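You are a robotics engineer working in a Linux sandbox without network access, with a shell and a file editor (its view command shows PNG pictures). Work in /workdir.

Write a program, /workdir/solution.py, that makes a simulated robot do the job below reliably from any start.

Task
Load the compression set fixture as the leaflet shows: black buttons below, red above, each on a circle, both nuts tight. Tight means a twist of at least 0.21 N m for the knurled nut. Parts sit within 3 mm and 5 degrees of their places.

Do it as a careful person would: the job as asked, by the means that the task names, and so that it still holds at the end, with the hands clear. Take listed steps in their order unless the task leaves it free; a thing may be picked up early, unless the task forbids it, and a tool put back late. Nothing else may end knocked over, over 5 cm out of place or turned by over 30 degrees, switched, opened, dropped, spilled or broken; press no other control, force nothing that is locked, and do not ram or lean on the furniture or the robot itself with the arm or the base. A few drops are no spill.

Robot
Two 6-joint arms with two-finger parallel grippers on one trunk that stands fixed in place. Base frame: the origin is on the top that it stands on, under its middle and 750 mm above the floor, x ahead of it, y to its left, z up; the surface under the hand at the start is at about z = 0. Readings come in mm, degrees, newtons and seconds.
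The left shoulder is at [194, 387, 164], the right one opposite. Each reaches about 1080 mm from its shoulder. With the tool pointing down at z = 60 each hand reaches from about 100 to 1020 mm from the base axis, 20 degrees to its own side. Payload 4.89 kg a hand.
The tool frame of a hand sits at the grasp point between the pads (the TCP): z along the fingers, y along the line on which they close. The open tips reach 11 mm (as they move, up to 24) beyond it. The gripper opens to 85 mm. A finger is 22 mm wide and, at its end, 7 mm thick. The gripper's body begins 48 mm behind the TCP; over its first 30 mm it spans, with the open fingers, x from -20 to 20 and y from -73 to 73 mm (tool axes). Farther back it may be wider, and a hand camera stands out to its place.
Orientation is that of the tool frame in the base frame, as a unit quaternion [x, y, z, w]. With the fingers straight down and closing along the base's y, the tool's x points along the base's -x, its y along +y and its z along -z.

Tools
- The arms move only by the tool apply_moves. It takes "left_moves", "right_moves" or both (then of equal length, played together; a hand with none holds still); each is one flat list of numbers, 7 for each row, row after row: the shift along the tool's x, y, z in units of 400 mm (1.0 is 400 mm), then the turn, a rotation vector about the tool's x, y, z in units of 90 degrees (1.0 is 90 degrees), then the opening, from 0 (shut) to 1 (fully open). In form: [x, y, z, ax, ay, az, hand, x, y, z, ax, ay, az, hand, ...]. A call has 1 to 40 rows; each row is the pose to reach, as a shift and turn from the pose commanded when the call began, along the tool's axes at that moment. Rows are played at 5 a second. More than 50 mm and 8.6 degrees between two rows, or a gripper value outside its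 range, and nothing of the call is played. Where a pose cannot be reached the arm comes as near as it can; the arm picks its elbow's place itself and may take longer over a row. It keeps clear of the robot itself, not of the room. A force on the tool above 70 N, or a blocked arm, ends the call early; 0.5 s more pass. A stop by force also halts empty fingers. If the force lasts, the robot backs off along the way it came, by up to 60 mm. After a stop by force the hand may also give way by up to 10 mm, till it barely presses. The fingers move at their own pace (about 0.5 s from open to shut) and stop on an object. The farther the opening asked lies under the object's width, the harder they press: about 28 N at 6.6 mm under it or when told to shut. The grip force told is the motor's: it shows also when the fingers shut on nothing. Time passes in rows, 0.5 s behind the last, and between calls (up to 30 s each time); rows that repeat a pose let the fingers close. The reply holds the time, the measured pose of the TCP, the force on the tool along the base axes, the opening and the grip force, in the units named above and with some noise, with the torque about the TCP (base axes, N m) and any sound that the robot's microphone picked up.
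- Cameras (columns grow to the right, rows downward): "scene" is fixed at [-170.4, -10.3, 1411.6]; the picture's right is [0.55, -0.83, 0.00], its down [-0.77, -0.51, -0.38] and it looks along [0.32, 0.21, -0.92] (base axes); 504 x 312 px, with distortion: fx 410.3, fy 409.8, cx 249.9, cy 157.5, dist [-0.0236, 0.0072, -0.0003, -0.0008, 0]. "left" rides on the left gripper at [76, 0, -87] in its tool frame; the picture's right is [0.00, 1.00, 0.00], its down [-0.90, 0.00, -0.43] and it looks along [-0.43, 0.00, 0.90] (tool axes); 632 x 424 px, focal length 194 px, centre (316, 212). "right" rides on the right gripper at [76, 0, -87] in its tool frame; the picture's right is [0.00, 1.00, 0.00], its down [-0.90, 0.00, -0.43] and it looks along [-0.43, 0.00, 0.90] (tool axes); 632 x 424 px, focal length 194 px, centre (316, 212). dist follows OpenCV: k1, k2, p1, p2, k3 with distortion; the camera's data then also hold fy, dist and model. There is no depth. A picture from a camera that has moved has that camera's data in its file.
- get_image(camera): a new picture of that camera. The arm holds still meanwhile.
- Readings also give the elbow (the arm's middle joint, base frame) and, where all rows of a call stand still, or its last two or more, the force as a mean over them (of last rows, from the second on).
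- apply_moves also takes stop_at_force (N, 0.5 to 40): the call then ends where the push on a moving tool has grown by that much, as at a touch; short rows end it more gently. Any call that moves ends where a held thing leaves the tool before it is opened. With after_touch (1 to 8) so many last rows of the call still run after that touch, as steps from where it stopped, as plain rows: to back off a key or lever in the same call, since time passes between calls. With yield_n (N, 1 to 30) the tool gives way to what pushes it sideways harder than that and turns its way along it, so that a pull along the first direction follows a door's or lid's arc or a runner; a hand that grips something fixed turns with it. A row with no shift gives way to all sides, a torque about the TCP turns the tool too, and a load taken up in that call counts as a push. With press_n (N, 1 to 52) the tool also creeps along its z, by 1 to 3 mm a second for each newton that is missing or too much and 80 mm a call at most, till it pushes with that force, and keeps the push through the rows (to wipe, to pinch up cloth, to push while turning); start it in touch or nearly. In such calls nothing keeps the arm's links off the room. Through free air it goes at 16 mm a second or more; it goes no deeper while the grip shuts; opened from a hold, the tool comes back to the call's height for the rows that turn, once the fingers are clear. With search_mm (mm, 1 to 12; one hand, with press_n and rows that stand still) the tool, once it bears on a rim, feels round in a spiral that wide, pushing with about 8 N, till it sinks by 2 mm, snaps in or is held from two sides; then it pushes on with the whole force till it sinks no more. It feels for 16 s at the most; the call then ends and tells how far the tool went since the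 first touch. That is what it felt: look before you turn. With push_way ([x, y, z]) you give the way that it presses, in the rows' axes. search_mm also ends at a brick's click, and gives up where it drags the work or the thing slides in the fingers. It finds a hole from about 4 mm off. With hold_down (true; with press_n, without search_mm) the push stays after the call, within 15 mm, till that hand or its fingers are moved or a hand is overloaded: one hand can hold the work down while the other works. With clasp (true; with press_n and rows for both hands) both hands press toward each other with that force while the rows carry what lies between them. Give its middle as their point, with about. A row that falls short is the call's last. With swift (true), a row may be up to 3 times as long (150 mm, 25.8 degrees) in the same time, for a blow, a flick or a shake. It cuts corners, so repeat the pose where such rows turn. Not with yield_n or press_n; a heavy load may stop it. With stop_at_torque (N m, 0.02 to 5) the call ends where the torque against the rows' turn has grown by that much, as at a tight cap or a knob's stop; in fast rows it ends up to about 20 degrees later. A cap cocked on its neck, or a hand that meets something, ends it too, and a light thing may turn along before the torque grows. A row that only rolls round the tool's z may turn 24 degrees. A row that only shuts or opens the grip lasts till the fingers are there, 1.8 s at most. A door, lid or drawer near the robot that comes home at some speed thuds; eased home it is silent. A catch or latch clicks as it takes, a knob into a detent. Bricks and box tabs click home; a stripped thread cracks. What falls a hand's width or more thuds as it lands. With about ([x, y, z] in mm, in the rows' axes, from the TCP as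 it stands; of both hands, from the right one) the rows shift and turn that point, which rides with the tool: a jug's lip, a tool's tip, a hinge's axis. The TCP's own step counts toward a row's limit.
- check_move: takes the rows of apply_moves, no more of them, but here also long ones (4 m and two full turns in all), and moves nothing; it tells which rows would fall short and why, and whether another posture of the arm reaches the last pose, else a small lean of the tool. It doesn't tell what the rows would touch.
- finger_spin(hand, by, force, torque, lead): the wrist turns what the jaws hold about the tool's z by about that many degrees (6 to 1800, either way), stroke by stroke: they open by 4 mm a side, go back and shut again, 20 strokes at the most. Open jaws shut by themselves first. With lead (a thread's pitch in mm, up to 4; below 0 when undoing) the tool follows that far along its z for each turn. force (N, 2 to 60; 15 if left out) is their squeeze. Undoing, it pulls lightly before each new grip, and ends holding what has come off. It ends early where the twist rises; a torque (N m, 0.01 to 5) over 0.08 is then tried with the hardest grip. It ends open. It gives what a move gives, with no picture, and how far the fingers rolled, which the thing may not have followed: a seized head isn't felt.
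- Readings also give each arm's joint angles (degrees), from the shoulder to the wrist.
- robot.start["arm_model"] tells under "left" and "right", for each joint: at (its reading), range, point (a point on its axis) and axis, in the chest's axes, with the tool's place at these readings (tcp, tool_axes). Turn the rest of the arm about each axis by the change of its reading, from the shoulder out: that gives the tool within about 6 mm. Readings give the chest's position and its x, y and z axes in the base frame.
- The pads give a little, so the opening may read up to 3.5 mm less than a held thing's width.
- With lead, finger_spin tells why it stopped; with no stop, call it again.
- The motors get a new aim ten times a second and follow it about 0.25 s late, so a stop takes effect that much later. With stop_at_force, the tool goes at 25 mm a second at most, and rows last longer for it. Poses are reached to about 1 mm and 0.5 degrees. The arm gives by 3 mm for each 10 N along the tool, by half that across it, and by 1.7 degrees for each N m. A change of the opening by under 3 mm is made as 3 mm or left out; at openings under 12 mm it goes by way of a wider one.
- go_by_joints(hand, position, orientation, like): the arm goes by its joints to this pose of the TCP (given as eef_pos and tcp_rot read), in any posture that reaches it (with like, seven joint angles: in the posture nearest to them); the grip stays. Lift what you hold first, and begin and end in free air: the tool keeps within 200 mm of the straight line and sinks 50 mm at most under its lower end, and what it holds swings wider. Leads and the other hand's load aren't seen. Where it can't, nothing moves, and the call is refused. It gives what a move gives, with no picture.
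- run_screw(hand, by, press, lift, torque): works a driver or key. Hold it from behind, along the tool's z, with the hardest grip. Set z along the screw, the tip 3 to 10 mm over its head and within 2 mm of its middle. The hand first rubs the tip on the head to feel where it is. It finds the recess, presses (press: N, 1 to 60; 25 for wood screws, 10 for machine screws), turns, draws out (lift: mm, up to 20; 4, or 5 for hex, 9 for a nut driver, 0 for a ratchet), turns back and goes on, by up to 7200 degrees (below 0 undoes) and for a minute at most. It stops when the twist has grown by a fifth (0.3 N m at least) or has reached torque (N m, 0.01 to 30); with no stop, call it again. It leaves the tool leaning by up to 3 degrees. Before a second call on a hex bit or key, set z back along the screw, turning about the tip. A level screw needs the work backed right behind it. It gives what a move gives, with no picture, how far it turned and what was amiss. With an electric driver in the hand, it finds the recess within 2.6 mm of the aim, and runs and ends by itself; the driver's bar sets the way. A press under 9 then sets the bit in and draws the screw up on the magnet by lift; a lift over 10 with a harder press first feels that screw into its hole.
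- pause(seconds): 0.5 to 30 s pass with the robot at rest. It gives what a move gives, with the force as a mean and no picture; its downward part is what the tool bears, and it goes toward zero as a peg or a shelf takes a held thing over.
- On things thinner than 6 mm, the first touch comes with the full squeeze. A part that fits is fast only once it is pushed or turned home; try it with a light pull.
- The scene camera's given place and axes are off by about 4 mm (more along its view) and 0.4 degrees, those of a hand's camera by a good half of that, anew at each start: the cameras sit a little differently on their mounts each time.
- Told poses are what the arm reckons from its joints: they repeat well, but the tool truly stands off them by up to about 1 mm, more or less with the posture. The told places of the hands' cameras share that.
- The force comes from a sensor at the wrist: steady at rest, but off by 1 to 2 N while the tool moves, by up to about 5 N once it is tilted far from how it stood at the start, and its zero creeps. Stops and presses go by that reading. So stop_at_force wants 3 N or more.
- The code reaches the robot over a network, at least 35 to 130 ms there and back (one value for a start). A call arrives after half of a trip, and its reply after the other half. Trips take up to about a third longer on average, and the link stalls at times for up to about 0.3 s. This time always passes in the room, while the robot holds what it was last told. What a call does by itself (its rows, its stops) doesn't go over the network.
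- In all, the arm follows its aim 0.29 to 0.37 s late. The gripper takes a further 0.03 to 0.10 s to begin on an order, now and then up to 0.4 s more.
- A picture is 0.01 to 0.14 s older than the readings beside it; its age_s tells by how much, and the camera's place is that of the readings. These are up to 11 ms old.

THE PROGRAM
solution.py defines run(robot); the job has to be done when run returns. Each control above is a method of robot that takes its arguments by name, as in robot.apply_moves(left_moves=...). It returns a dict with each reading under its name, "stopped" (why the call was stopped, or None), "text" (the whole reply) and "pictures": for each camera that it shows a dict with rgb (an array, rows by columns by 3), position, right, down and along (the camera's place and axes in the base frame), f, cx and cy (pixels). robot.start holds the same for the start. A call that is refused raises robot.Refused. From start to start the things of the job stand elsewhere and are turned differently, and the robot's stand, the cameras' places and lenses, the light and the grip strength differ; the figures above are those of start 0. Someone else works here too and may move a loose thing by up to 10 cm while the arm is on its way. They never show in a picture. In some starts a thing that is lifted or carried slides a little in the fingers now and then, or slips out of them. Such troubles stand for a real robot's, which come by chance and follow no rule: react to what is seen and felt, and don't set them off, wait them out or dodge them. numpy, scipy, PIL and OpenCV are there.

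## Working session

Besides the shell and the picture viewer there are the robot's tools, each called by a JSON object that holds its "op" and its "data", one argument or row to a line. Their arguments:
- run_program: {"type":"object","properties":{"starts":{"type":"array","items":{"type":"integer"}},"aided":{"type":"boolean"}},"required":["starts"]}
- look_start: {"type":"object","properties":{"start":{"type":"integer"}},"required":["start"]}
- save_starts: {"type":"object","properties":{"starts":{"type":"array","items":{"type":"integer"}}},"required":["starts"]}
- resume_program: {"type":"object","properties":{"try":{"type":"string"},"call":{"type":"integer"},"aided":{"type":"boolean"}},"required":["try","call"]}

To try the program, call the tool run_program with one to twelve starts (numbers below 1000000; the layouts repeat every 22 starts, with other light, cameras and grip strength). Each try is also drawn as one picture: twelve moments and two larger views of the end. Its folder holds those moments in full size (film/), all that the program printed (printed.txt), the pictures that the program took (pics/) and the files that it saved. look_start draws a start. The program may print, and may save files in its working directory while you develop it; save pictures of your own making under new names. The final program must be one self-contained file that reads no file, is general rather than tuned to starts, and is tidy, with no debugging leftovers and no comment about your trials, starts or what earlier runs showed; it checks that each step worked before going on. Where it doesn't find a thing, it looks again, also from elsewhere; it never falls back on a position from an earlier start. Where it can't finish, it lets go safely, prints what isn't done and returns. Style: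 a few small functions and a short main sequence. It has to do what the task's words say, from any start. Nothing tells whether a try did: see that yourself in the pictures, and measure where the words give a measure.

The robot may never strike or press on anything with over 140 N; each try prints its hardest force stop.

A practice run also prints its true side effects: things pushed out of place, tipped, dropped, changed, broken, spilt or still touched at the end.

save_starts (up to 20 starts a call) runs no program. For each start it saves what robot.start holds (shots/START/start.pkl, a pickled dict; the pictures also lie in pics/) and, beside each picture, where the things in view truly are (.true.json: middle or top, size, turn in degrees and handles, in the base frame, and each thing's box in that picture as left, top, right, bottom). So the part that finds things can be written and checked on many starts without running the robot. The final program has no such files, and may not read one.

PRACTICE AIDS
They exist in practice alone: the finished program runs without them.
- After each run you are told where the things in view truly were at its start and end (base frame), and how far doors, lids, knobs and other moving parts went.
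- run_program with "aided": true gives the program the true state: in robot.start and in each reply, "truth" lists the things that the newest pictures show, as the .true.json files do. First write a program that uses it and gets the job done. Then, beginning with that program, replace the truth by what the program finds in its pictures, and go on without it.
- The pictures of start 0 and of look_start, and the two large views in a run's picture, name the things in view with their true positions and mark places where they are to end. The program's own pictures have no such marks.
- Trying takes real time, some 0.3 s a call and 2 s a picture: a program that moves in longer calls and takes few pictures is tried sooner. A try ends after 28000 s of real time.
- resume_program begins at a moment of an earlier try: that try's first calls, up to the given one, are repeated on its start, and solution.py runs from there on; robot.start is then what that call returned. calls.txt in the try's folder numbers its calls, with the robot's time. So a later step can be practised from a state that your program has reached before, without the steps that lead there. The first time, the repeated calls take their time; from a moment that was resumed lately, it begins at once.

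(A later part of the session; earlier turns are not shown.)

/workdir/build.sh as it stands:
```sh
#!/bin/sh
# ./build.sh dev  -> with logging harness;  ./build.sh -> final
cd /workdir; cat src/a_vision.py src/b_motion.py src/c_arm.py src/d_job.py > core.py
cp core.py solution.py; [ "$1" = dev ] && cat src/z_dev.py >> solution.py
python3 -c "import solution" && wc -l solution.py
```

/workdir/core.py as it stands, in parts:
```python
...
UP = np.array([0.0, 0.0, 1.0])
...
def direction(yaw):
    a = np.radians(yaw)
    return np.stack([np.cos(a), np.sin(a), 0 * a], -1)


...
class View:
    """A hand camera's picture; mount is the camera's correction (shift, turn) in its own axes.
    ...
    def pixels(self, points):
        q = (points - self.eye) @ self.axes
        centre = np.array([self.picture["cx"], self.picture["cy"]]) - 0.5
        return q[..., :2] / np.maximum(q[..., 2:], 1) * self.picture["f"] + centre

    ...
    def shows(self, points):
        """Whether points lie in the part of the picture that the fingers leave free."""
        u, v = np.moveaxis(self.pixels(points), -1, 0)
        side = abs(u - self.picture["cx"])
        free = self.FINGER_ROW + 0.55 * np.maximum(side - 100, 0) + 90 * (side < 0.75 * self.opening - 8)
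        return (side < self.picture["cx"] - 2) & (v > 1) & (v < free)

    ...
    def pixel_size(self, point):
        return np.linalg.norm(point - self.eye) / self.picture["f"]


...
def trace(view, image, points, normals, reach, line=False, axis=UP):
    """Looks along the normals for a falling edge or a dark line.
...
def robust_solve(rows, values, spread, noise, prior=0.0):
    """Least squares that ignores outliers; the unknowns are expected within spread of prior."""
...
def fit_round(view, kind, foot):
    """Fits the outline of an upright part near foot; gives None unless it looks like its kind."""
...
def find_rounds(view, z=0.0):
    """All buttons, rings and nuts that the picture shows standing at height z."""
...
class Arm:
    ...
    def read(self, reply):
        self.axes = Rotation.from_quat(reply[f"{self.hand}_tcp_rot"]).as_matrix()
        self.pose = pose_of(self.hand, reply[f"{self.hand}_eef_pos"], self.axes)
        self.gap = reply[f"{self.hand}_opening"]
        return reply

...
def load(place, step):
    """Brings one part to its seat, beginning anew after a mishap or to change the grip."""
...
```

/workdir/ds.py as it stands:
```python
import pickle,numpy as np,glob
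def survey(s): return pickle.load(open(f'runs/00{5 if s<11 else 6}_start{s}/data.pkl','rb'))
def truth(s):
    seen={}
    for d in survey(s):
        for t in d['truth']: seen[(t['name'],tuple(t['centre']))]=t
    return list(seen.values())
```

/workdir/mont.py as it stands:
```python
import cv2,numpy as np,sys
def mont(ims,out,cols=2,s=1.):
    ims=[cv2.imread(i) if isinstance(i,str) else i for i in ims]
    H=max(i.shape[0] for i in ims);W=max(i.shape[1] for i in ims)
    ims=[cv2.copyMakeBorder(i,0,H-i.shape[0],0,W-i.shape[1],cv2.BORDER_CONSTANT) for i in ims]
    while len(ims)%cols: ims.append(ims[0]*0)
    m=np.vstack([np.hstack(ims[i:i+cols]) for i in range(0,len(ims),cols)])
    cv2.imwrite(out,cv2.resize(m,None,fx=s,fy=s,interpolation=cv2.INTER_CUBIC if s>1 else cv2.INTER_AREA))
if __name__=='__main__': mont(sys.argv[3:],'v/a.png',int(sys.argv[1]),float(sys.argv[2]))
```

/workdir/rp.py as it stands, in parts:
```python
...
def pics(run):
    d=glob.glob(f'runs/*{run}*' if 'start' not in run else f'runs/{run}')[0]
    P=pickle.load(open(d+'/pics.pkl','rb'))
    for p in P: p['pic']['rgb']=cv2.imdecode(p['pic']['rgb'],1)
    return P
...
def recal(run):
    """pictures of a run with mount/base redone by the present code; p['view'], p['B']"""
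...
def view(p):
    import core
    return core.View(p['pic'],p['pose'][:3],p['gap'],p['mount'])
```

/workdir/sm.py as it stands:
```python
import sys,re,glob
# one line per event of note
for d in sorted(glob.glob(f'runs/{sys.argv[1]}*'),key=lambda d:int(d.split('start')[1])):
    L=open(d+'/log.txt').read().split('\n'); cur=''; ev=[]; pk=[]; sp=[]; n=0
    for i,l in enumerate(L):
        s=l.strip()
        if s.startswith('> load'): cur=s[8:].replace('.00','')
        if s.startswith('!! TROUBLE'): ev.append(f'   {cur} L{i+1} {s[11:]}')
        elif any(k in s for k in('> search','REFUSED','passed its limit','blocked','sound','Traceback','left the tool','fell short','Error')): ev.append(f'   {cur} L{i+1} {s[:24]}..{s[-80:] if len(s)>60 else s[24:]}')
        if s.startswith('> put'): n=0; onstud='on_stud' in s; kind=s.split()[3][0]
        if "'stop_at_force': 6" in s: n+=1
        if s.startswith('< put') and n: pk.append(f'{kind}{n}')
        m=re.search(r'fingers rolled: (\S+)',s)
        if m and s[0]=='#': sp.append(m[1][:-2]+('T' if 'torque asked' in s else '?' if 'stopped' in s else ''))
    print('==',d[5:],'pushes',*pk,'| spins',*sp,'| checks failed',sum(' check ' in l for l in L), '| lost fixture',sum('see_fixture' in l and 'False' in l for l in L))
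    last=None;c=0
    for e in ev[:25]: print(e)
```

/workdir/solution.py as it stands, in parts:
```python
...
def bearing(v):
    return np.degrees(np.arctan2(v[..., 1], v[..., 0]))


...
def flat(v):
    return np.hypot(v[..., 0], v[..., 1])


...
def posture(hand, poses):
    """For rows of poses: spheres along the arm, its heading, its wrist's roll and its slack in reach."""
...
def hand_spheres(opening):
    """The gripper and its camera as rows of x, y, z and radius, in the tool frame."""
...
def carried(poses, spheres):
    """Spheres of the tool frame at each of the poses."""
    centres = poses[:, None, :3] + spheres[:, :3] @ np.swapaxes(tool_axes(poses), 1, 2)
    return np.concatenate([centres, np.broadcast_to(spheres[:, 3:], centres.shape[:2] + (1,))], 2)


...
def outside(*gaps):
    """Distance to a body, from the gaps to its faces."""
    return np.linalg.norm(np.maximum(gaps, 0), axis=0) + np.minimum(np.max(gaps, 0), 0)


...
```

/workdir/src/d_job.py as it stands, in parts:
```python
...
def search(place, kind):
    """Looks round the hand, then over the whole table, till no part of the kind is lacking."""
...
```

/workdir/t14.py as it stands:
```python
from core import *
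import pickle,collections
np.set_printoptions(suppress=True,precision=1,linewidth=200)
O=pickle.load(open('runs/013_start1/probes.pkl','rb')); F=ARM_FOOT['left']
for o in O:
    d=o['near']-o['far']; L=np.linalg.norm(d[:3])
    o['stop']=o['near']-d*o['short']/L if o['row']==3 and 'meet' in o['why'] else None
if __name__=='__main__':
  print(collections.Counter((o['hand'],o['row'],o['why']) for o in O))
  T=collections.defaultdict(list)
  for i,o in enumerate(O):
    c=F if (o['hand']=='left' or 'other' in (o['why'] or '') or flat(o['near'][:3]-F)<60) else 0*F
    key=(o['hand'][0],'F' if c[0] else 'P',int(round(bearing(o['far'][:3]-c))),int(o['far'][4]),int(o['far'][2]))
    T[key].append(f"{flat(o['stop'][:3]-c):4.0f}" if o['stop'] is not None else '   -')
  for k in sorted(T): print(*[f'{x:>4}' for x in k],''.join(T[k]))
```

```bash
cd /workdir && cat > t15.py <<'E'
from t14 import *
def trunk2(points,a=100,b=85):
    x, y, z = np.moveaxis(points, -1, 0)
    feet = np.hypot(x - 60, abs(y) - 420)
    return np.min([outside(feet - a, z - 100), outside(feet - b, z - 235),
                   outside(x - 66, -60 - x, abs(y) - 26, z - 78), np.hypot(x + 0.2 * z + 5, y) - 25], 0)
S=hand_spheres(85.0)
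print({k:v for k,v in O[0].items()})
T=collections.defaultdict(list)
for o in O:
    c=F if (o['hand']=='left' or 'other' in (o['why'] or '') or flat(o['near'][:3]-F)<60) else 0*F
    key=(o['hand'][0],'F' if c[0] else 'P',int(round(bearing(o['far'][:3]-c))),int(o['far'][4]),int(o['far'][2]))
    if o['stop'] is None: T[key].append('    -      '); continue
    p=o['stop'][None]; links,_,roll,slack=posture(o['hand'],p); h=carried(p,hand_spheres(o.get('opening',85.0)))
    t=np.min(trunk2(h[...,:3])-h[...,3])
    u=np.min(np.linalg.norm(h[0,:,None,:3]-links[0,None,:7,:3],axis=2)-h[0,:,None,3])-62
    T[key].append(f"{t:4.0f}{u:4.0f}{slack[0]:4.0f}|" if o['hand']=='left' else f"{t:4.0f}")
for k in sorted(T): print(*[f'{x:>4}' for x in k],''.join(x if k[0]=='l' else x[:5].rjust(5) for x in T[k]))
E
python3 t15.py; grep -n "opening\|near\|far" solution.py | tail -12
```

```text
{'hand': 'left', 'far': array([ 400.,  420.,   15., -125.,    0.,    0.]), 'near': array([ 160.,  420.,   15., -125.,    0.,    0.]), 'text': "left hand would fall short: row 3 (row 3: the arm would meet the robot's body; short by 159.0 mm and 0.0 degrees; no clear posture reaches the last pose from here)", 'row': 3, 'why': "the arm would meet the robot's body", 'short': 159.0, 'stop': array([ 319.,  420.,   15., -125.,    0.,    0.])}
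   l    F    0  -24   15     -        40  55  -9| 104  89  -6|    -          -          -       141 146  -8|  84 133 -13|  50 107  -7|  32  76  -7|  35  61  -8|
   l    F    0  -24   45     -        35  38  11|  71  37  -6| 116 122  -8|    -          -       126 131 -12|  72 126  -9|  30  76  -6|   8  38  -6|  21  29   2|
   l    F    0  -24   75     -        35  27  36|  81  30  21|  92  78  -5|    -       110 107  -9| 116 108  -8|  51 100  -7|  -2  38  -4|   8  27  19|  32  30  35|
   l    F    0  -24  105     -        53  29  67|  93  31  48|  74  28  12|  91  73  -6| 101  79  -6| 100  75  -5|  23  51  -3|  -2  29  20|  14  30  50|  40  34  67|
   l    F    0  -24  135     -        65  29  96|  93  31  75|  71  28  41|  65  42  11|  59  25  -4|  52  18  -1|   4  29  19|  10  36  50|  28  28  76|  50  29  94|
   l    F    0  -24  170     -        68  30 129|  83  24 106|  68  36  75|  72  61  47|  41  13  28|  36  11  31|   3  40  54|   5  42  82|  17  23 103|  52  29 124|
   l    F    0  -24  210     -        55  25 162|  78  28 142|  69  50 115|  79  84  86|  47  40  68|  17   8  75| -12  40  90|  -4  54 118|   8  37 138|  36  23 153|
   l    F    0  -24  260     -          -        66  27 191|  91  76 165| 101 116 135|  76  81 118|    -        12  59 139|    -          -          -      
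   l    F    0  -24  340     -          -          -       148 116 248| 154 171 213| 144 150 197|    -          -          -          -          -      
   l    F    0    0   15   96 115  -7|  85 115  -7|  91 105  -7|  67 110  -7|  48  79  -7|  58  58  -7|  91  67  -7|  85 100  -7|  91 105  -7| 111 110  -7| 118 115  -7|
   l    F    0    0   45   71  85  -7|  60  79  -7|  66  65  -7|  52  68  -7|  35  47  -7|  43  21  -7|  71  27  -7|  60  60  -7|  66  65  -7|  87  68  -7|  98  85  -7|
   l    F    0    0   75   40  41  -1|  25  34  -1|  44  28   4|  34  29   4|  -0  14  -1|  42  13  15|  67  14  13|  30  13   1|  45  29   4|  68  29   4|  66  29  -1|
   l    F    0    0  105   53  51  30|  42  37  30|  56  29  34|  36  30  34|   5  23  30|  33   9  37|  66   9  36|  42  19  30|  56  29  34|  77  30  34|  71  34  30|
   l    F    0    0  135   57  65  60|  45  45  60|  58  32  62|  36  33  62|   7  38  60|  19  10  60|  54   9  60|  45  35  60|  58  32  62|  80  33  62|  77  43  60|
   l    F    0    0  170   58  78  94|  46  51  94|  52  31  94|  37  31  94|  18  50  94|  28  36  94|  58  35  94|  46  51  94|  52  31  94|  74  31  94|  83  50  94|
   l    F    0    0  210   61  82 133|  48  60 133|  55  48 133|  61  48 133|  48  59 133|  54  68 133|  61  67 133|  48  60 133|  55  48 133|  78  48 133|  99  59 133|
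   l    F    0    0  260   73  99 182|  67  81 182|  70  71 182|  85  70 182|  93  79 182|  92  97 182|  73  99 182|  67  81 182|  70  71 182|  85  70 182| 108  79 182|
   l    F    0    0  340  110 142 259| 107 129 259| 108 119 259| 117 118 259| 132 124 259| 121 136 259| 110 142 259| 107 129 259| 108 119 259| 117 118 259| 132 124 259|
   l    F    0   24   15  141 146  -8|  84 133 -13|  50 107  -7|  20  76  -7|  -6  34  -8|  20  12  13|  51  12  20|  44  14  -6| 104  89  -6|    -          -      
   l    F    0   24   45  126 141 -12|  72 126  -9|  30  76  -6|  -2  38  -6| -12  27   9|  22   8  34|  51   8  40|  44  10  16|  71  37  -6| 141 122  -8|    -      
   l    F    0   24   75  116 133  -8|  51 100  -7|  -2  38  -4|  -2  28  20| -10  30  35|  18   9  54|  47   7  60|  40   9  39|  81  30  21| 114  78  -5|    -      
   l    F    0   24  105  100 117  -5|  23  63  -3|  -2  29  20|   4  30  50|  -1  34  67|  -2   9  66|  34   5  75|  53  28  67|  93  31  48|  90  28  12| 118 112  -6|
   l    F    0   24  135   43  67  -3|   4  51  19|  10  36  50|   8  28  76|   4  29  94|  11  31  98|  28  12  92|  65  29  96|  93  31  75|  97  28  41| 105  90  11|
   l    F    0   24  170   10  41  33|   3  62  54|   5  42  82|  17  23 103|  29  29 124|  36  29 131|  31  30 126|  68  30 129|  83  24 106| 105  36  75| 125 110  47|
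   l    F    0   24  210   17  59  75| -12  69  90|  -4  54 118|   8  37 138|  38  25 154|  36  27 164|  23  27 161|  55  25 162|  78  28 142| 110  50 115| 146 131  86|
   l    F    0   24  260   45  93 123|  12  79 139|    -          -          -          -        12  25 199|  12  24 198|  66  27 191| 129  76 165| 170 157 135|
   l    F    0   24  340  102 148 202|    -          -          -          -          -          -          -          -       162 116 248| 215 189 213|
   r    F  -90    0   25   -25  -22   -2   -2    5   -4   -3   -3   -1   -2    5  -22
   r    F  -90    0   60   -25  -22  -17  -18   -8   -2    0   -2  -17  -18   -9  -22
   r    F  -90    0   95   -38  -30   -7  -10   -7   -5   -5   -5   -7  -10   -7  -30
   r    F  -90    0  130   -42  -42   -8  -10   -8  -17  -18  -19   -8  -10   -8  -42
   r    F  -90    0  170    -2  -18  -20  -24  -20  -18  -17  -18  -20  -24  -20  -18
   r    F  -55  -18   25   -41  -41  -37    1    4   -1   -9   -6   -7   -2    7    3
   r    F  -55  -18   60   -22  -21  -22   -9  -12   -3   -2   -3   -0    1   -9  -11
   r    F  -55  -18   95   -17  -21  -21   -7   -9  -13  -18  -10  -15  -13   -3   -7
   r    F  -55  -18  130   -19  -30  -35  -12   -9   -7  -11  -16   -7   -5   -6  -11
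   r    F  -55  -18  170   -31  -31  -31  -19  -22  -15   -8   -8   -5   -8  -15  -22
   r    F  -55    0   25   -21  -23  -21    1    5    4  -10   -2   -1    1    5    4
   r    F  -55    0   60   -19  -23  -21   -8  -11   -9   -7    1    3   -8  -11   -9
   r    F  -55    0   95   -23  -32  -32   -6   -8   -6   -4   -4   -3   -6   -8   -6
   r    F  -55    0  130   -31  -42  -42   -6   -9   -7  -10  -11  -13   -6   -9   -7
   r    F  -55    0  170   -19   -2  -15  -14  -20  -20  -19  -17  -15  -14  -20  -20
   r    F  -55   18   25   -20  -25  -22   -2    7    3  -21  -19  -25    0    4   -1
   r    F  -55   18   60   -21  -30  -26    1   -9  -13  -21  -22  -21   -9  -12   -3
   r    F  -55   18   95   -30  -40  -37  -13   -3   -8  -15  -15  -17   -7   -9  -13
   r    F  -55   18  130   -22  -22  -22   -8   -6   -9  -10  -12  -13  -12   -9   -7
   r    F  -55   18  170    -8   -8   -5   -8  -15  -22  -23  -10  -20  -19  -22  -15
   r    F  -20    0   25    -3  -16  -19  -19    1   -4   -3   -0    1    3    5   -4
   r    F  -20    0   60   -19   -9  -16  -19   -6  -19  -19   -5    5    7   -6  -19
   r    F  -20    0   95    -4  -10  -19  -25   -8   -3   -4   -0    4    5    1   -3
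   r    F  -20    0  130    -4  -20  -35  -37   -6   -2   -4   -6   -1    0    3   -2
   r    F  -20    0  170   -11  -18   -2   -5   -2   -8  -11  -18  -17   -5   -2   -8
   r    F   10  -18   25     -    -    -    -    -   -3    5    6   -5   -6    -    -
   r    F   10  -18   60     -    -    -    -    -   -1   -9   -2    2    -    -    -
   r    F   10  -18   95     -    -    -    -  -12   11   -1   -4  -13    -    -    -
   r    F   10  -18  130     -    -    -    -  -15    8    4    3   -6    -    -    -
   r    F   10  -18  170     -    -    -    -  -31    2   -1   -3   -0    -    -    -
   r    F   10    0   25    25   28   18   -4    1   30   25   28   48   59   59   40
   r    F   10    0   60    23   26   24   -2    4   37   23   26   47   63   63   39
   r    F   10    0   95    30   33   25   -3    3   36   30   33   52   62   62   44
   r    F   10    0  130    42   43   26    0   16   39   37   40   63   72   73   57
   r    F   10    0  170     -    -    -    -    -    -    -    -    -    -    -    -
   r    F   10   18   25     5    6   -7  -15    -    -    -    -    -    -    -   -3
   r    F   10   18   60    -9   -2   -5    -    -    -    -    -    -    -    -   -1
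   r    F   10   18   95    -1   -4   -8    -    -    -    -    -    -    -   24   11
   r    F   10   18  130     4    3  -21    -    -    -    -    -    -    -    3    8
   r    F   10   18  170    -1   -3   -0    -    -    -    -    -    -    -   18    2
   r    P  -25    0   25     0    1    3  -21  -21  -23    0    1   -4  -20  -21
   r    P  -25    0   65    -2    7    2  -17  -24  -15   -2    9    4  -10  -24
   r    P  -25    0  105    16    5    2  -11   16   16   16    5   16   16   16
   r    P  -25    0  160    16    3   -0   -7   -5   20   16    3   30   30   10
   r    P    0    0   25   -26  -18   -5    2   -5  -18  -26  -18   -5   -4   -5
   r    P    0    0   65   -20  -13  -16    0  -15  -13  -20  -13    7   16    7
   r    P    0    0  105    16   16  -17   -2  -17   16   16   16   19   25   19
   r    P    0    0  160    16   11    -   -4    -   11   16   11   25   28   23
   r    P   30    0   25     7  -14  -20  -18   -0   -0    8  -14  -20  -18   -5
   r    P   30    0   65     2   -7  -24  -22    1    2    2   -8  -24  -15    3
   r    P   30    0  105    10   16   16  -18    1    6   10   16   16   16   16
   r    P   30    0  160    12   19    6  -10   -1    4   12   19   15   31   29
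   r    P   60    0   25    19   17    6   -9  -30   -3   10   17    6   -9  -21
   r    P   60    0   65    -5    4    8   -8  -22    0   -5    4    9   -8  -15
   r    P   60    0  105    -7    5   16    2  -12   -0   -7    5   16   16   16
   r    P   60    0  160    -6   11   19  -24   -8   -2   -7   11   19   19   26
   r    P   90    0   25    47   73    -    -   81   48   41   57    -    -   76
   r    P   90    0   65    62   89   79   75   78   45   41   71   79   75   83
   r    P   90    0  105    66   92   75   74   72   41   41   73   75   74   92
   r    P   90    0  160    86   75   58   61   52   23   31   67   58   61   82
708:    for view in chain(nearby, *(views_of_table(place, change) for change in LOOKOUT_CHANGES)):
745:    """The pose at which the shut fingers hold the part where it stands, their tips so far above its underside."""
799:        arm.opening = WIDTH[part.kind] + JAW_PLAY
839:SLIDE = 12.0  # how far down a part may have slid in the fingers
844:    """The pose near the given one that stands the held part on the seat."""
852:    """Lowers the held part on a stud's end again and again, round about the pose; yields how far it sank."""
990:        arm.opening = WIDTH["nut"] + JAW_PLAY
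1045:def probe(arm, far, near):
1046:    far = unwound(arm.hand, far); near = np.r_[near[:3], far[3:]]
1047:    mid = (arm.pose + far) / 2; mid[2] = max(mid[2], 150)
1048:    try: t = arm.robot.check_move(**arm.rows(np.array([mid, far, near])))["text"]
1051:    return dict(hand=arm.hand, far=far, near=near, text=t[:260], row=m and int(m[1]), why=m and m[2], short=m and float(m[3]))
```

```bash
cd /workdir && ./build.sh dev >/dev/null && cat > t16.py <<'E'
# bias of fit_round along the view direction, per kind
from core import *
import core,pickle,collections,sys
np.set_printoptions(suppress=True,precision=2,linewidth=200)
rows=collections.defaultdict(list)
for run in sys.argv[1:]:
    P=pickle.load(open(f'runs/{run}/pics.pkl','rb'))
    mount=[p['mount'] for p in P if p['hand']=='right'][-1]
    S=[]
    for p in P:
        if p['hand']!='right' or p['pose'][2]>210: continue
        pic=dict(p['pic']); pic['rgb']=cv2.imdecode(pic['rgb'],1)
        v=View(pic,p['pose'][:3],p['gap'],mount)
        for t in find_rounds(v):
            d=(t.foot-v.eye); 
            if flat(d)<0.9*v.eye[2]: S.append((t,d[:2]/v.eye[2],v.eye[2]))
    G=[]
    for s in S:
        for g in G:
            if g[0][0].kind==s[0].kind and flat(g[0][0].foot-s[0].foot)<4: g.append(s);break
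        else: G.append([s])
    for g in G:
        if len(g)<3: continue
        X=np.array([s[0].foot[:2] for s in g]); D=np.array([s[1] for s in g])
        rows[g[0][0].kind].append((X-X.mean(0),D-D.mean(0)))
for k,r in rows.items():
    X=np.vstack([a for a,b in r]).ravel(); D=np.vstack([b for a,b in r]).ravel()
    s=D@X/(D@D); print(k,len(r),len(X)//2,'shift per unit slope (mm)',round(s,2),'+-',round(np.std(X-s*D)/np.sqrt(D@D),2),'resid',np.std(X-s*D).round(2))
E
python3 t16.py 012_start0; python3 t16.py 012_start1
```

```text
red 3 54 shift per unit slope (mm) -0.33 +- 0.07 resid 0.19
black 1 12 shift per unit slope (mm) -0.45 +- 0.18 resid 0.2
ring 5 35 shift per unit slope (mm) -0.27 +- 0.16 resid 0.41
nut 2 28 shift per unit slope (mm) 1.46 +- 0.14 resid 0.16
shell 1 3 shift per unit slope (mm) -1.24 +- 0.13 resid 0.09
ring 4 15 shift per unit slope (mm) 0.38 +- 0.51 resid 0.78
red 3 38 shift per unit slope (mm) 0.45 +- 0.06 resid 0.14
black 2 8 shift per unit slope (mm) -0.35 +- 0.11 resid 0.13
nut 1 3 shift per unit slope (mm) -1.8 +- 0.68 resid 0.1
```

```bash
cd /workdir && cat rp.py && grep -n "look_closely  right nut" -A1 runs/012_start0/log.txt | grep pic; grep -n "spin  (nut" -A5 runs/012_start0/log.txt | grep pic | head -4; python3 - <<'E'
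import ds
print([t for t in ds.truth(0) if 'nut' in t['name']])
E
```

```text
import pickle,cv2,sys,glob,numpy as np
from mont import mont
def pics(run):
    d=glob.glob(f'runs/*{run}*' if 'start' not in run else f'runs/{run}')[0]
    P=pickle.load(open(d+'/pics.pkl','rb'))
    for p in P: p['pic']['rgb']=cv2.imdecode(p['pic']['rgb'],1)
    return P
if __name__=='__main__':
    # rp.py RUN crop|full cols scale idx...
    P=pics(sys.argv[1]); ims=[]
    for i in map(int,sys.argv[5:]):
        im=P[i]['pic']['rgb'][...,::-1]
        im=(im[140:320,216:416] if sys.argv[2]=='crop' else im).copy()
        cv2.putText(im,str(i),(3,12),0,0.4,(0,0,255)); ims.append(im)
    mont(ims,'v/a.png',int(sys.argv[3]),float(sys.argv[4]))
def recal(run):
    """pictures of a run with mount/base redone by the present code; p['view'], p['B']"""
    import core
    P=pics(run); M={};B={}
    for h in('left','right'):
        C=[p for p in P if p['hand']==h and 'calibrate' in [n for n,_ in p['stack']]]
        r=C and core.adjust_camera([core.View(p['pic'],p['pose'][:3],p['gap'],np.zeros(6)) for p in C],core.Thing(**C[0]['base']))
        M[h],B[h]=r if r else (np.zeros(6),None)
    for p in P:
        p['mount']=M[p['hand']]; p['B']=B[p['hand']]; p['names']=[n for n,_ in p['stack']]
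    return P
def view(p):
    import core
    return core.View(p['pic'],p['pose'][:3],p['gap'],p['mount'])
602-      #376 pic 85
644-      #400 pic 89
681-  #421 pic 93
692-  #428 pic 94
702-  #435 pic 95
712-  #442 pic 96
[{'name': 'knurled nut', 'centre': [193.0, 304.0, 9.0], 'size': [32.0, 32.0, 18.0], 'yaw': -124.0, 'tilt': 0, 'foot_top_z': [0.0, 18.0]}, {'name': 'knurled nut', 'centre': [402.0, 239.0, 9.0], 'size': [32.0, 32.0, 18.0], 'yaw': 7.0, 'tilt': 0, 'foot_top_z': [0.0, 18.0]}]
```

```bash
cd /workdir && python3 - <<'E'
from rp import *
from core import *
P=pics('012_start0'); ims=[]
for i in (85,89,93,96,97,98):
    p=P[i]; v=view(p); im=p['pic']['rgb'][...,::-1]
    z=0 if i<90 else (66 if i<95 else 61.6 if i<97 else 58)
    t=fit_round(v,'nut',np.r_[p['pose'][:2],z]); print(i,t)
    u,w=v.pixels(np.r_[p['pose'][:2],z+9]).astype(int)
    c=cv2.resize((255*(im[w-35:w+35,u-35:u+35]/255.)**0.6).astype(np.uint8),None,fx=7,fy=7,interpolation=cv2.INTER_CUBIC)
    if t:
        for h in (0,18):
            for q in v.pixels(t.foot+16*direction(np.arange(0,360,10))+h*UP): cv2.circle(c,(int((q[0]-u+35.5)*7),int((q[1]-w+35.5)*7)),1,(0,0,255),-1)
    ims.append(c)
mont(ims,'v/a.png',3,1)
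E
```

```text
85 Thing(kind='nut', foot=array([402.02351883, 240.04682769,   0.        ]), yaw=0.0, score=np.float64(0.21721882715908908))
89 Thing(kind='nut', foot=array([192.99791982, 303.94836923,   0.        ]), yaw=0.0, score=np.float64(0.22167593523237591))
93 None
96 None
97 None
98 Thing(kind='nut', foot=array([289.33455141, 169.02037485,  58.        ]), yaw=0.0, score=np.float64(0.17621833411036916))
```

View /workdir/v/a.png

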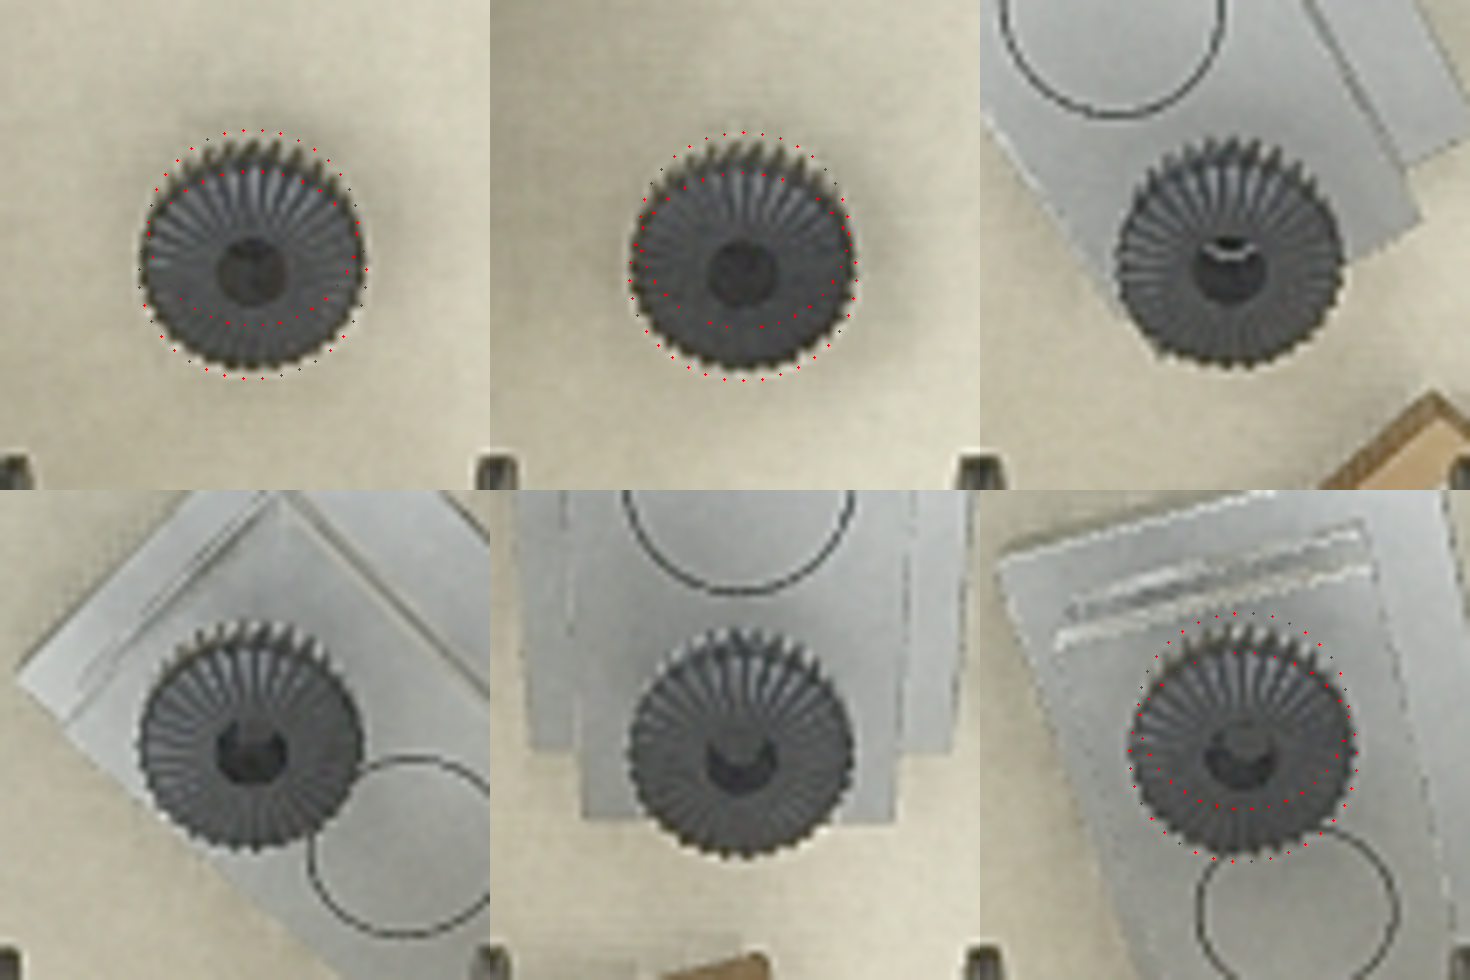

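```bash
cd /workdir && cat > t17.py <<'E'
from rp import *
from core import *
import itertools
np.set_printoptions(suppress=True,precision=2,linewidth=200)
P=recal('012_start0')
N=[np.array([402.0,239.5,0]),np.array([193.,303.8,0])]
C=[]
for i,p in enumerate(P):
    if p['hand']!='right' or p['pose'][2]>225: continue
    v=view(p)
    for k,n in enumerate(N):
        if i<=(85,89)[k] and flat(n-v.eye)<0.9*v.eye[2] and v.shows(n+20*direction(np.arange(0,360,45))+9*UP).all(): C.append((v,n,k))
for i,z in ((93,66),(94,66),(95,61.6),(96,61.6),(97,58),(98,58)): C.append((view(P[i]),np.r_[P[i]['pose'][:2],z],2))
print(len(C))
def fit(view,foot,R,lo,hi):
    normals = direction(np.arange(0, 360, 7.5)); pixel = view.pixel_size(foot); radius = R - 0.4 * pixel
    for reach in (8, 4, 1.5 + 1.5 * pixel):
        points = foot + radius * normals
        points[:, 2] += np.where(np.sum((points - view.eye) * normals, 1) > 0,hi,lo)
        offset, contrast, _ = trace(view, view.likeness['nut'], points, normals, reach)
        seen = (contrast > 0.025) & view.shows(points)
        x, miss = robust_solve(np.c_[normals[:, :2], np.ones(len(normals))][seen], offset[seen], [9, 9, 0.3], 0.5)
        foot = foot + [x[0], x[1], 0]
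    return foot,np.sum(miss < 0.4 + 0.4 * pixel) / len(normals),x[2]
for R,lo,hi in itertools.product((16,15.6),(0,2,4,6),(18,17,16)):
    r=[fit(v,n,R,lo,hi) for v,n,k in C]; F=np.array([x[0][:2] for x in r]); K=np.array([k for _,_,k in C]); D=np.array([(n-v.eye)[:2]/v.eye[2] for v,n,k in C])
    X=np.vstack([F[K==k]-F[K==k].mean(0) for k in (0,1)]).ravel(); E=np.vstack([D[K==k]-D[K==k].mean(0) for k in (0,1)]).ravel(); s=E@X/(E@E)
    S=np.array([x[1] for x in r]); print(R,lo,hi,'slope',s.round(2),'support',S[K<2].mean().round(2),S[K==2],'dr',np.mean([x[2] for x in r]).round(2),np.array([x[2] for x in r])[K==2].mean().round(2))
E
python3 t17.py
```

```text
65
16 0 18 slope 0.93 support 0.7 [0.65 0.73 0.62 0.65 0.6  0.71] dr -0.51 -0.5
16 0 17 slope 2.35 support 0.75 [0.71 0.75 0.73 0.73 0.67 0.71] dr -0.49 -0.4
16 0 16 slope 3.15 support 0.81 [0.73 0.75 0.79 0.77 0.67 0.75] dr -0.38 -0.25
16 2 18 slope 0.98 support 0.8 [0.73 0.79 0.75 0.77 0.71 0.73] dr -0.47 -0.37
16 2 17 slope 1.81 support 0.85 [0.77 0.79 0.77 0.77 0.69 0.75] dr -0.35 -0.25
16 2 16 slope 2.49 support 0.9 [0.79 0.79 0.83 0.79 0.71 0.73] dr -0.18 -0.11
16 4 18 slope 0.38 support 0.89 [0.79 0.81 0.85 0.79 0.73 0.75] dr -0.29 -0.24
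16 4 17 slope 0.93 support 0.92 [0.81 0.83 0.88 0.81 0.71 0.79] dr -0.12 -0.13
16 4 16 slope 1.63 support 0.94 [0.85 0.83 0.85 0.83 0.83 0.81] dr 0.07 -0.0
16 6 18 slope -0.41 support 0.93 [0.83 0.83 0.85 0.81 0.75 0.81] dr -0.06 -0.13
16 6 17 slope 0.17 support 0.94 [0.81 0.85 0.85 0.83 0.83 0.83] dr 0.14 0.0
16 6 16 slope 0.74 support 0.95 [0.83 0.85 0.85 0.85 0.92 0.85] dr 0.32 0.13
15.6 0 18 slope 1.5 support 0.72 [0.67 0.71 0.67 0.69 0.67 0.69] dr -0.36 -0.28
15.6 0 17 slope 2.47 support 0.77 [0.69 0.67 0.73 0.69 0.62 0.73] dr -0.27 -0.14
15.6 0 16 slope 3.33 support 0.81 [0.71 0.73 0.77 0.71 0.62 0.75] dr -0.14 0.0
15.6 2 18 slope 1.17 support 0.82 [0.73 0.73 0.75 0.73 0.65 0.71] dr -0.24 -0.13
15.6 2 17 slope 1.86 support 0.86 [0.75 0.79 0.81 0.73 0.71 0.75] dr -0.08 0.03
15.6 2 16 slope 2.51 support 0.89 [0.75 0.79 0.81 0.75 0.73 0.75] dr 0.1 0.16
15.6 4 18 slope 0.41 support 0.89 [0.79 0.79 0.81 0.79 0.71 0.77] dr -0.02 0.03
15.6 4 17 slope 1.0 support 0.92 [0.83 0.83 0.88 0.79 0.79 0.79] dr 0.18 0.16
15.6 4 16 slope 1.68 support 0.95 [0.85 0.85 0.9  0.79 0.85 0.79] dr 0.38 0.27
15.6 6 18 slope -0.45 support 0.94 [0.85 0.85 0.88 0.81 0.79 0.79] dr 0.25 0.17
15.6 6 17 slope 0.17 support 0.95 [0.9  0.83 0.88 0.83 0.88 0.85] dr 0.45 0.29
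15.6 6 16 slope 0.77 support 0.96 [0.92 0.85 0.88 0.85 0.92 0.83] dr 0.64 0.42
```

```bash
cd /workdir && python3 - <<'E'
import re,numpy as np
E=[]
for run in ('012_start0','012_start1'):
    L=open(f'runs/{run}/log.txt').read().split('\n')
    for i,l in enumerate(L):
        m=re.match(r'\s+> hover  \w+ \(\[([^\]]*)\]\) -> \[',l)
        if m and 'look_closely' in L[i-1]:
            g=np.array(m[1].split(),float)
            if abs(g[4])>1: continue
            P=[np.array(re.search(r'\[([-\d., ]+)\]',L[i+k])[1].split(','),float) for k in (1,2,4)]
            if 'stopped' in L[i+4]: continue
            E.append([p[:2]-g[:2] for p in P])
E=np.array(E); print(len(E),E.std((0,2)))
X=E.transpose(0,2,1).reshape(-1,3); print(np.corrcoef(X.T).round(2))
E
```

```text
Traceback (most recent call last):
  File "<stdin>", line 10, in <module>
TypeError: 'NoneType' object is not subscriptable
```

```bash
cd /workdir && python3 - <<'E'
import re,numpy as np
E=[]
for run in ('012_start0','012_start1'):
    L=open(f'runs/{run}/log.txt').read().split('\n')
    for i,l in enumerate(L):
        m=re.match(r'\s+> hover  \w+ \(\[([^\]]*)\]\) -> \[',l)
        if m and 'look_closely' in L[i-1]:
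            g=np.array(m[1].split(),float)
            if abs(g[4])>1: continue
            try: P=[np.array(re.search(r'\[([-\d., ]+)\]',L[i+k])[1].split(','),float) for k in (1,2,4)]
            except TypeError: continue
            if 'stopped' in L[i+4]: continue
            E.append([p[:2]-g[:2] for p in P])
E=np.array(E); print(len(E),E.std((0,2)))
X=E.transpose(0,2,1).reshape(-1,3); print(np.corrcoef(X.T).round(2))
E
```

```text
21 [0.32432312 0.27348967 0.41419211]
[[ 1.   -0.23 -0.22]
 [-0.23  1.   -0.18]
 [-0.22 -0.18  1.  ]]
```

```bash
cd /workdir && python3 sm.py 012 && grep -n "see_fixture\|> load" runs/012_start0/log.txt | cut -c1-90 | awk '{printf "%s | ", $0} NR%3==0{print ""}' | sed 's/  */ /g; s/see_fixture/sf/g'; sed -n 598,676p runs/012_start0/log.txt | grep -A12 "> put" | cut -c1-250
```

```text
== 012_start0 pushes r1 r1 p1 r1 r1 p1 n2 n2 | spins 1050 1040 1030 901T 0T 8T | checks failed 0 | lost fixture 15
   (ring,-76,17) L62 > search  ring..
   (ring,76,17) L149 #139 t228 r9  [276.9, 30..15.6 0.1 heard: thud stopped in row 6 (right hand): the held thing left the tool
   (ring,76,17) L150 a ring did not stay in the hand
   (platen,0,29.50) L302 a platen is not where it was
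== 012_start1 pushes r1 r1 p1 r1 r1 | spins | checks failed 1552 | lost fixture 8
   (ring,-76,17) L120 the seat of a ring cannot be reached
   (black,-40,17) L243 a black found nothing to rest on
   (black,40,17) L365 a black did not stay in the hand
   (platen,0,29.50) L425 a platen is not where it was
   (platen,0,29.50) L432 > search  platen..
   (ring,-76,37.50) L550 the seat of a ring cannot be reached
   (red,-40,37.50) L672 a red found nothing to rest on
   (red,-40,37.50) L1567 there is no free spot for a red
   (red,-40,37.50) L2462 there is no free spot for a red
60:> load (ring,-76.00,17.00) | 109: > sf -> False | 112: > sf -> base[290.14 245.02 0. ]y90.2 | 
127: > sf -> False | 130: > sf -> base[289.88 245.02 0. ]y90.1 | 133:> load (ring,76.00,17.00) | 
174: > sf -> base[289.88 244.96 0. ]y90.0 | 187: > sf -> base[290.13 245.3 0. ]y90.1 | 190:> load (black,-40.00,17.00) | 
209: > sf -> base[290.02 245.8 0. ]y90.2 | 221: > sf -> base[289.73 244.99 0. ]y90.0 | 224:> load (black,0.00,17.00) | 
243: > sf -> base[289.93 244.9 0. ]y90.0 | 255: > sf -> base[289.77 244.68 0. ]y90.1 | 258:> load (black,40.00,17.00) | 
277: > sf -> base[290.01 244.97 0. ]y90.1 | 289: > sf -> False | 292: > sf -> base[290.02 245.05 0. ]y90.1 | 
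295:> load (platen,0.00,29.50) | 326: > sf -> False | 329: > sf -> base[289.97 245.52 0. ]y90.1 | 
350: > sf -> base[289.82 245.29 0. ]y90.1 | 353:> load (ring,-76.00,37.50) | 372: > sf -> False | 
375: > sf -> base[289.65 245.19 0. ]y90.2 | 390: > sf -> False | 393: > sf -> base[290.1 245.23 0. ]y90.2 | 
396:> load (ring,76.00,37.50) | 416: > sf -> base[289.68 245.38 0. ]y90.1 | 429: > sf -> base[289.74 245.47 0. ]y90.1 | 
432:> load (red,-40.00,37.50) | 451: > sf -> base[289.48 245.1 0. ]y90.1 | 463: > sf -> base[289.66 245.27 0. ]y90.1 | 
466:> load (red,0.00,37.50) | 485: > sf -> base[289.71 245.44 0. ]y90.2 | 497: > sf -> base[289.73 245.37 0. ]y90.2 | 
500:> load (red,40.00,37.50) | 519: > sf -> base[289.66 245.52 0. ]y90.1 | 531: > sf -> base[289.83 245.49 0. ]y90.1 | 
534:> load (platen,0.00,50.00) | 553: > sf -> False | 556: > sf -> False | 
560: > sf -> False | 563: > sf -> False | 567: > sf -> False | 
571: > sf -> False | 574: > sf -> False | 593: > sf -> base[289.92 245.62 0. ]y90.3 | 
596:> load (nut,-76.00,66.00) | 615: > sf -> False | 618: > sf -> base[290. 245.83 0. ]y90.4 | 
634: > sf -> base[289.84 245.73 0. ]y90.3 | 637:> load (nut,76.00,66.00) | 657: > sf -> base[290.05 245.9 0. ]y90.3 | 
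671: > sf -> False | 674: > sf -> base[289.76 245.57 0. ]y90.5 |     > put right nut[290.47 169.83  66.  ]y90.4 [290.54 169.92  91.3   75.36   0.5    0.1 ]
      #389 t643 r4  [290.4, 169.8, 104.9] [75.1  0.5 -0.1] F [0.2, 0.1, -1.2] T [0.01, 0.03, 0.01] w 31.2 26.0
      #390 t647 r20 {'stop_at_force': 6} [290.3, 170.2, 90.9] [75.1  0.5 -0.1] F [-0.4, 0.1, -0.5] T [0.0, 0.0, 0.01] w 31.2 26.5 stopped in row 17 (right hand): force; the commanded pose now lies on the row's line, as far along as the tool got
      #391 t649 r6 {'stop_at_force': 6} [290.3, 170.2, 90.9] [75.2  0.6  0. ] F [0.0, 0.5, -0.2] T [0.03, 0.04, 0.04] w 30.8 26.4 stopped in row 5 (right hand): force; the commanded pose now lies on the row's line, as far along as the tool got
      > takes_thread right
        #392 t654 r20 {'press_n': 4} [290.8, 168.1, 90.6] [-44.8   0.2  -0.1] F [1.2, -7.4, 3.4] T [-0.14, -0.08, 0.03] w 30.8 26.0
        #393 t656 r10 {'stop_at_force': 9} [290.7, 168.1, 90.6] [-44.9   0.3   0. ] F [2.4, -2.7, -0.5] T [0.01, -0.02, 0.03] w 30.8 25.6 stopped in row 8 (right hand): force; the commanded pose now lies on the row's line, as far along as the tool go
      < takes_thread True
      #394 t658 r4  [290.4, 170.1, 90.4] [-44.9   0.3   0. ] F [0.0, -0.1, -0.5] T [0.04, 0.0, 0.0] w 42.0 0.0
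      #395 t659 r4  [290.9, 166.9, 171.4] [-44.9   0.7   0.1] F [0.1, 0.2, -0.8] T [-0.02, 0.02, 0.0] w 42.0 0.0
    < put None
    #396 pic 88
    > see_fixture   -> base[289.84 245.73   0.  ]y90.3
--
    > put right nut[289.59 321.9   66.  ]y90.3 [289.57 322.27  91.    90.34   0.1   -0.06]
      #408 t680 r4  [289.7, 321.6, 105.1] [90.1  0.2  0. ] F [-0.2, 0.4, -1.2] T [-0.02, -0.03, 0.01] w 31.6 27.4
      #409 t683 r21 {'stop_at_force': 6} [289.8, 322.1, 92.3] [90.1  0.1  0.1] F [0.3, 0.0, -0.5] T [0.01, 0.03, 0.02] w 31.6 27.4 stopped in row 15 (right hand): force; the commanded pose now lies on the row's line, as far along as the tool got
      #410 t685 r8 {'stop_at_force': 6} [289.8, 322.1, 92.3] [90.1  0.1  0.1] F [0.1, 0.4, 0.0] T [0.0, 0.0, 0.01] w 31.6 27.2 stopped in row 6 (right hand): force; the commanded pose now lies on the row's line, as far along as the tool got
      > takes_thread right
        #411 t690 r20 {'press_n': 4} [290.3, 320.5, 91.6] [-29.5  -0.4   0.1] F [1.7, -6.1, 4.7] T [-0.22, 0.03, 0.05] w 31.6 26.9
        #412 t692 r10 {'stop_at_force': 9} [290.3, 320.5, 91.6] [-29.7  -0.6   0. ] F [0.4, 0.0, -1.0] T [0.01, 0.02, 0.03] w 31.6 27.4 stopped in row 9 (right hand): force; the commanded pose now lies on the row's line, as far along as the tool got
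      < takes_thread True
      #413 t694 r4  [290.3, 320.5, 91.5] [-29.7  -0.6   0. ] F [-0.3, 0.3, -0.5] T [-0.02, -0.04, 0.03] w 42.8 0.0
      #414 t696 r4  [290.1, 320.4, 170.8] [-29.5   0.1  -0.1] F [0.1, 0.0, -0.8] T [0.02, 0.02, -0.01] w 42.8 0.1
    < put None
    #415 pic 91
    > see_fixture   -> False
```

```bash
cd /workdir && sed -n '322,330p;550,575p' runs/012_start0/log.txt | grep pic | awk '{printf "%s ", $3}' ; python3 rp.py 012_start0 full 3 0.8 $(sed -n '322,330p;550,575p' runs/012_start0/log.txt | grep pic | awk '{printf "%s ", $3}')
```

```text
54 55 76 77 78 79 80 81 82 
```

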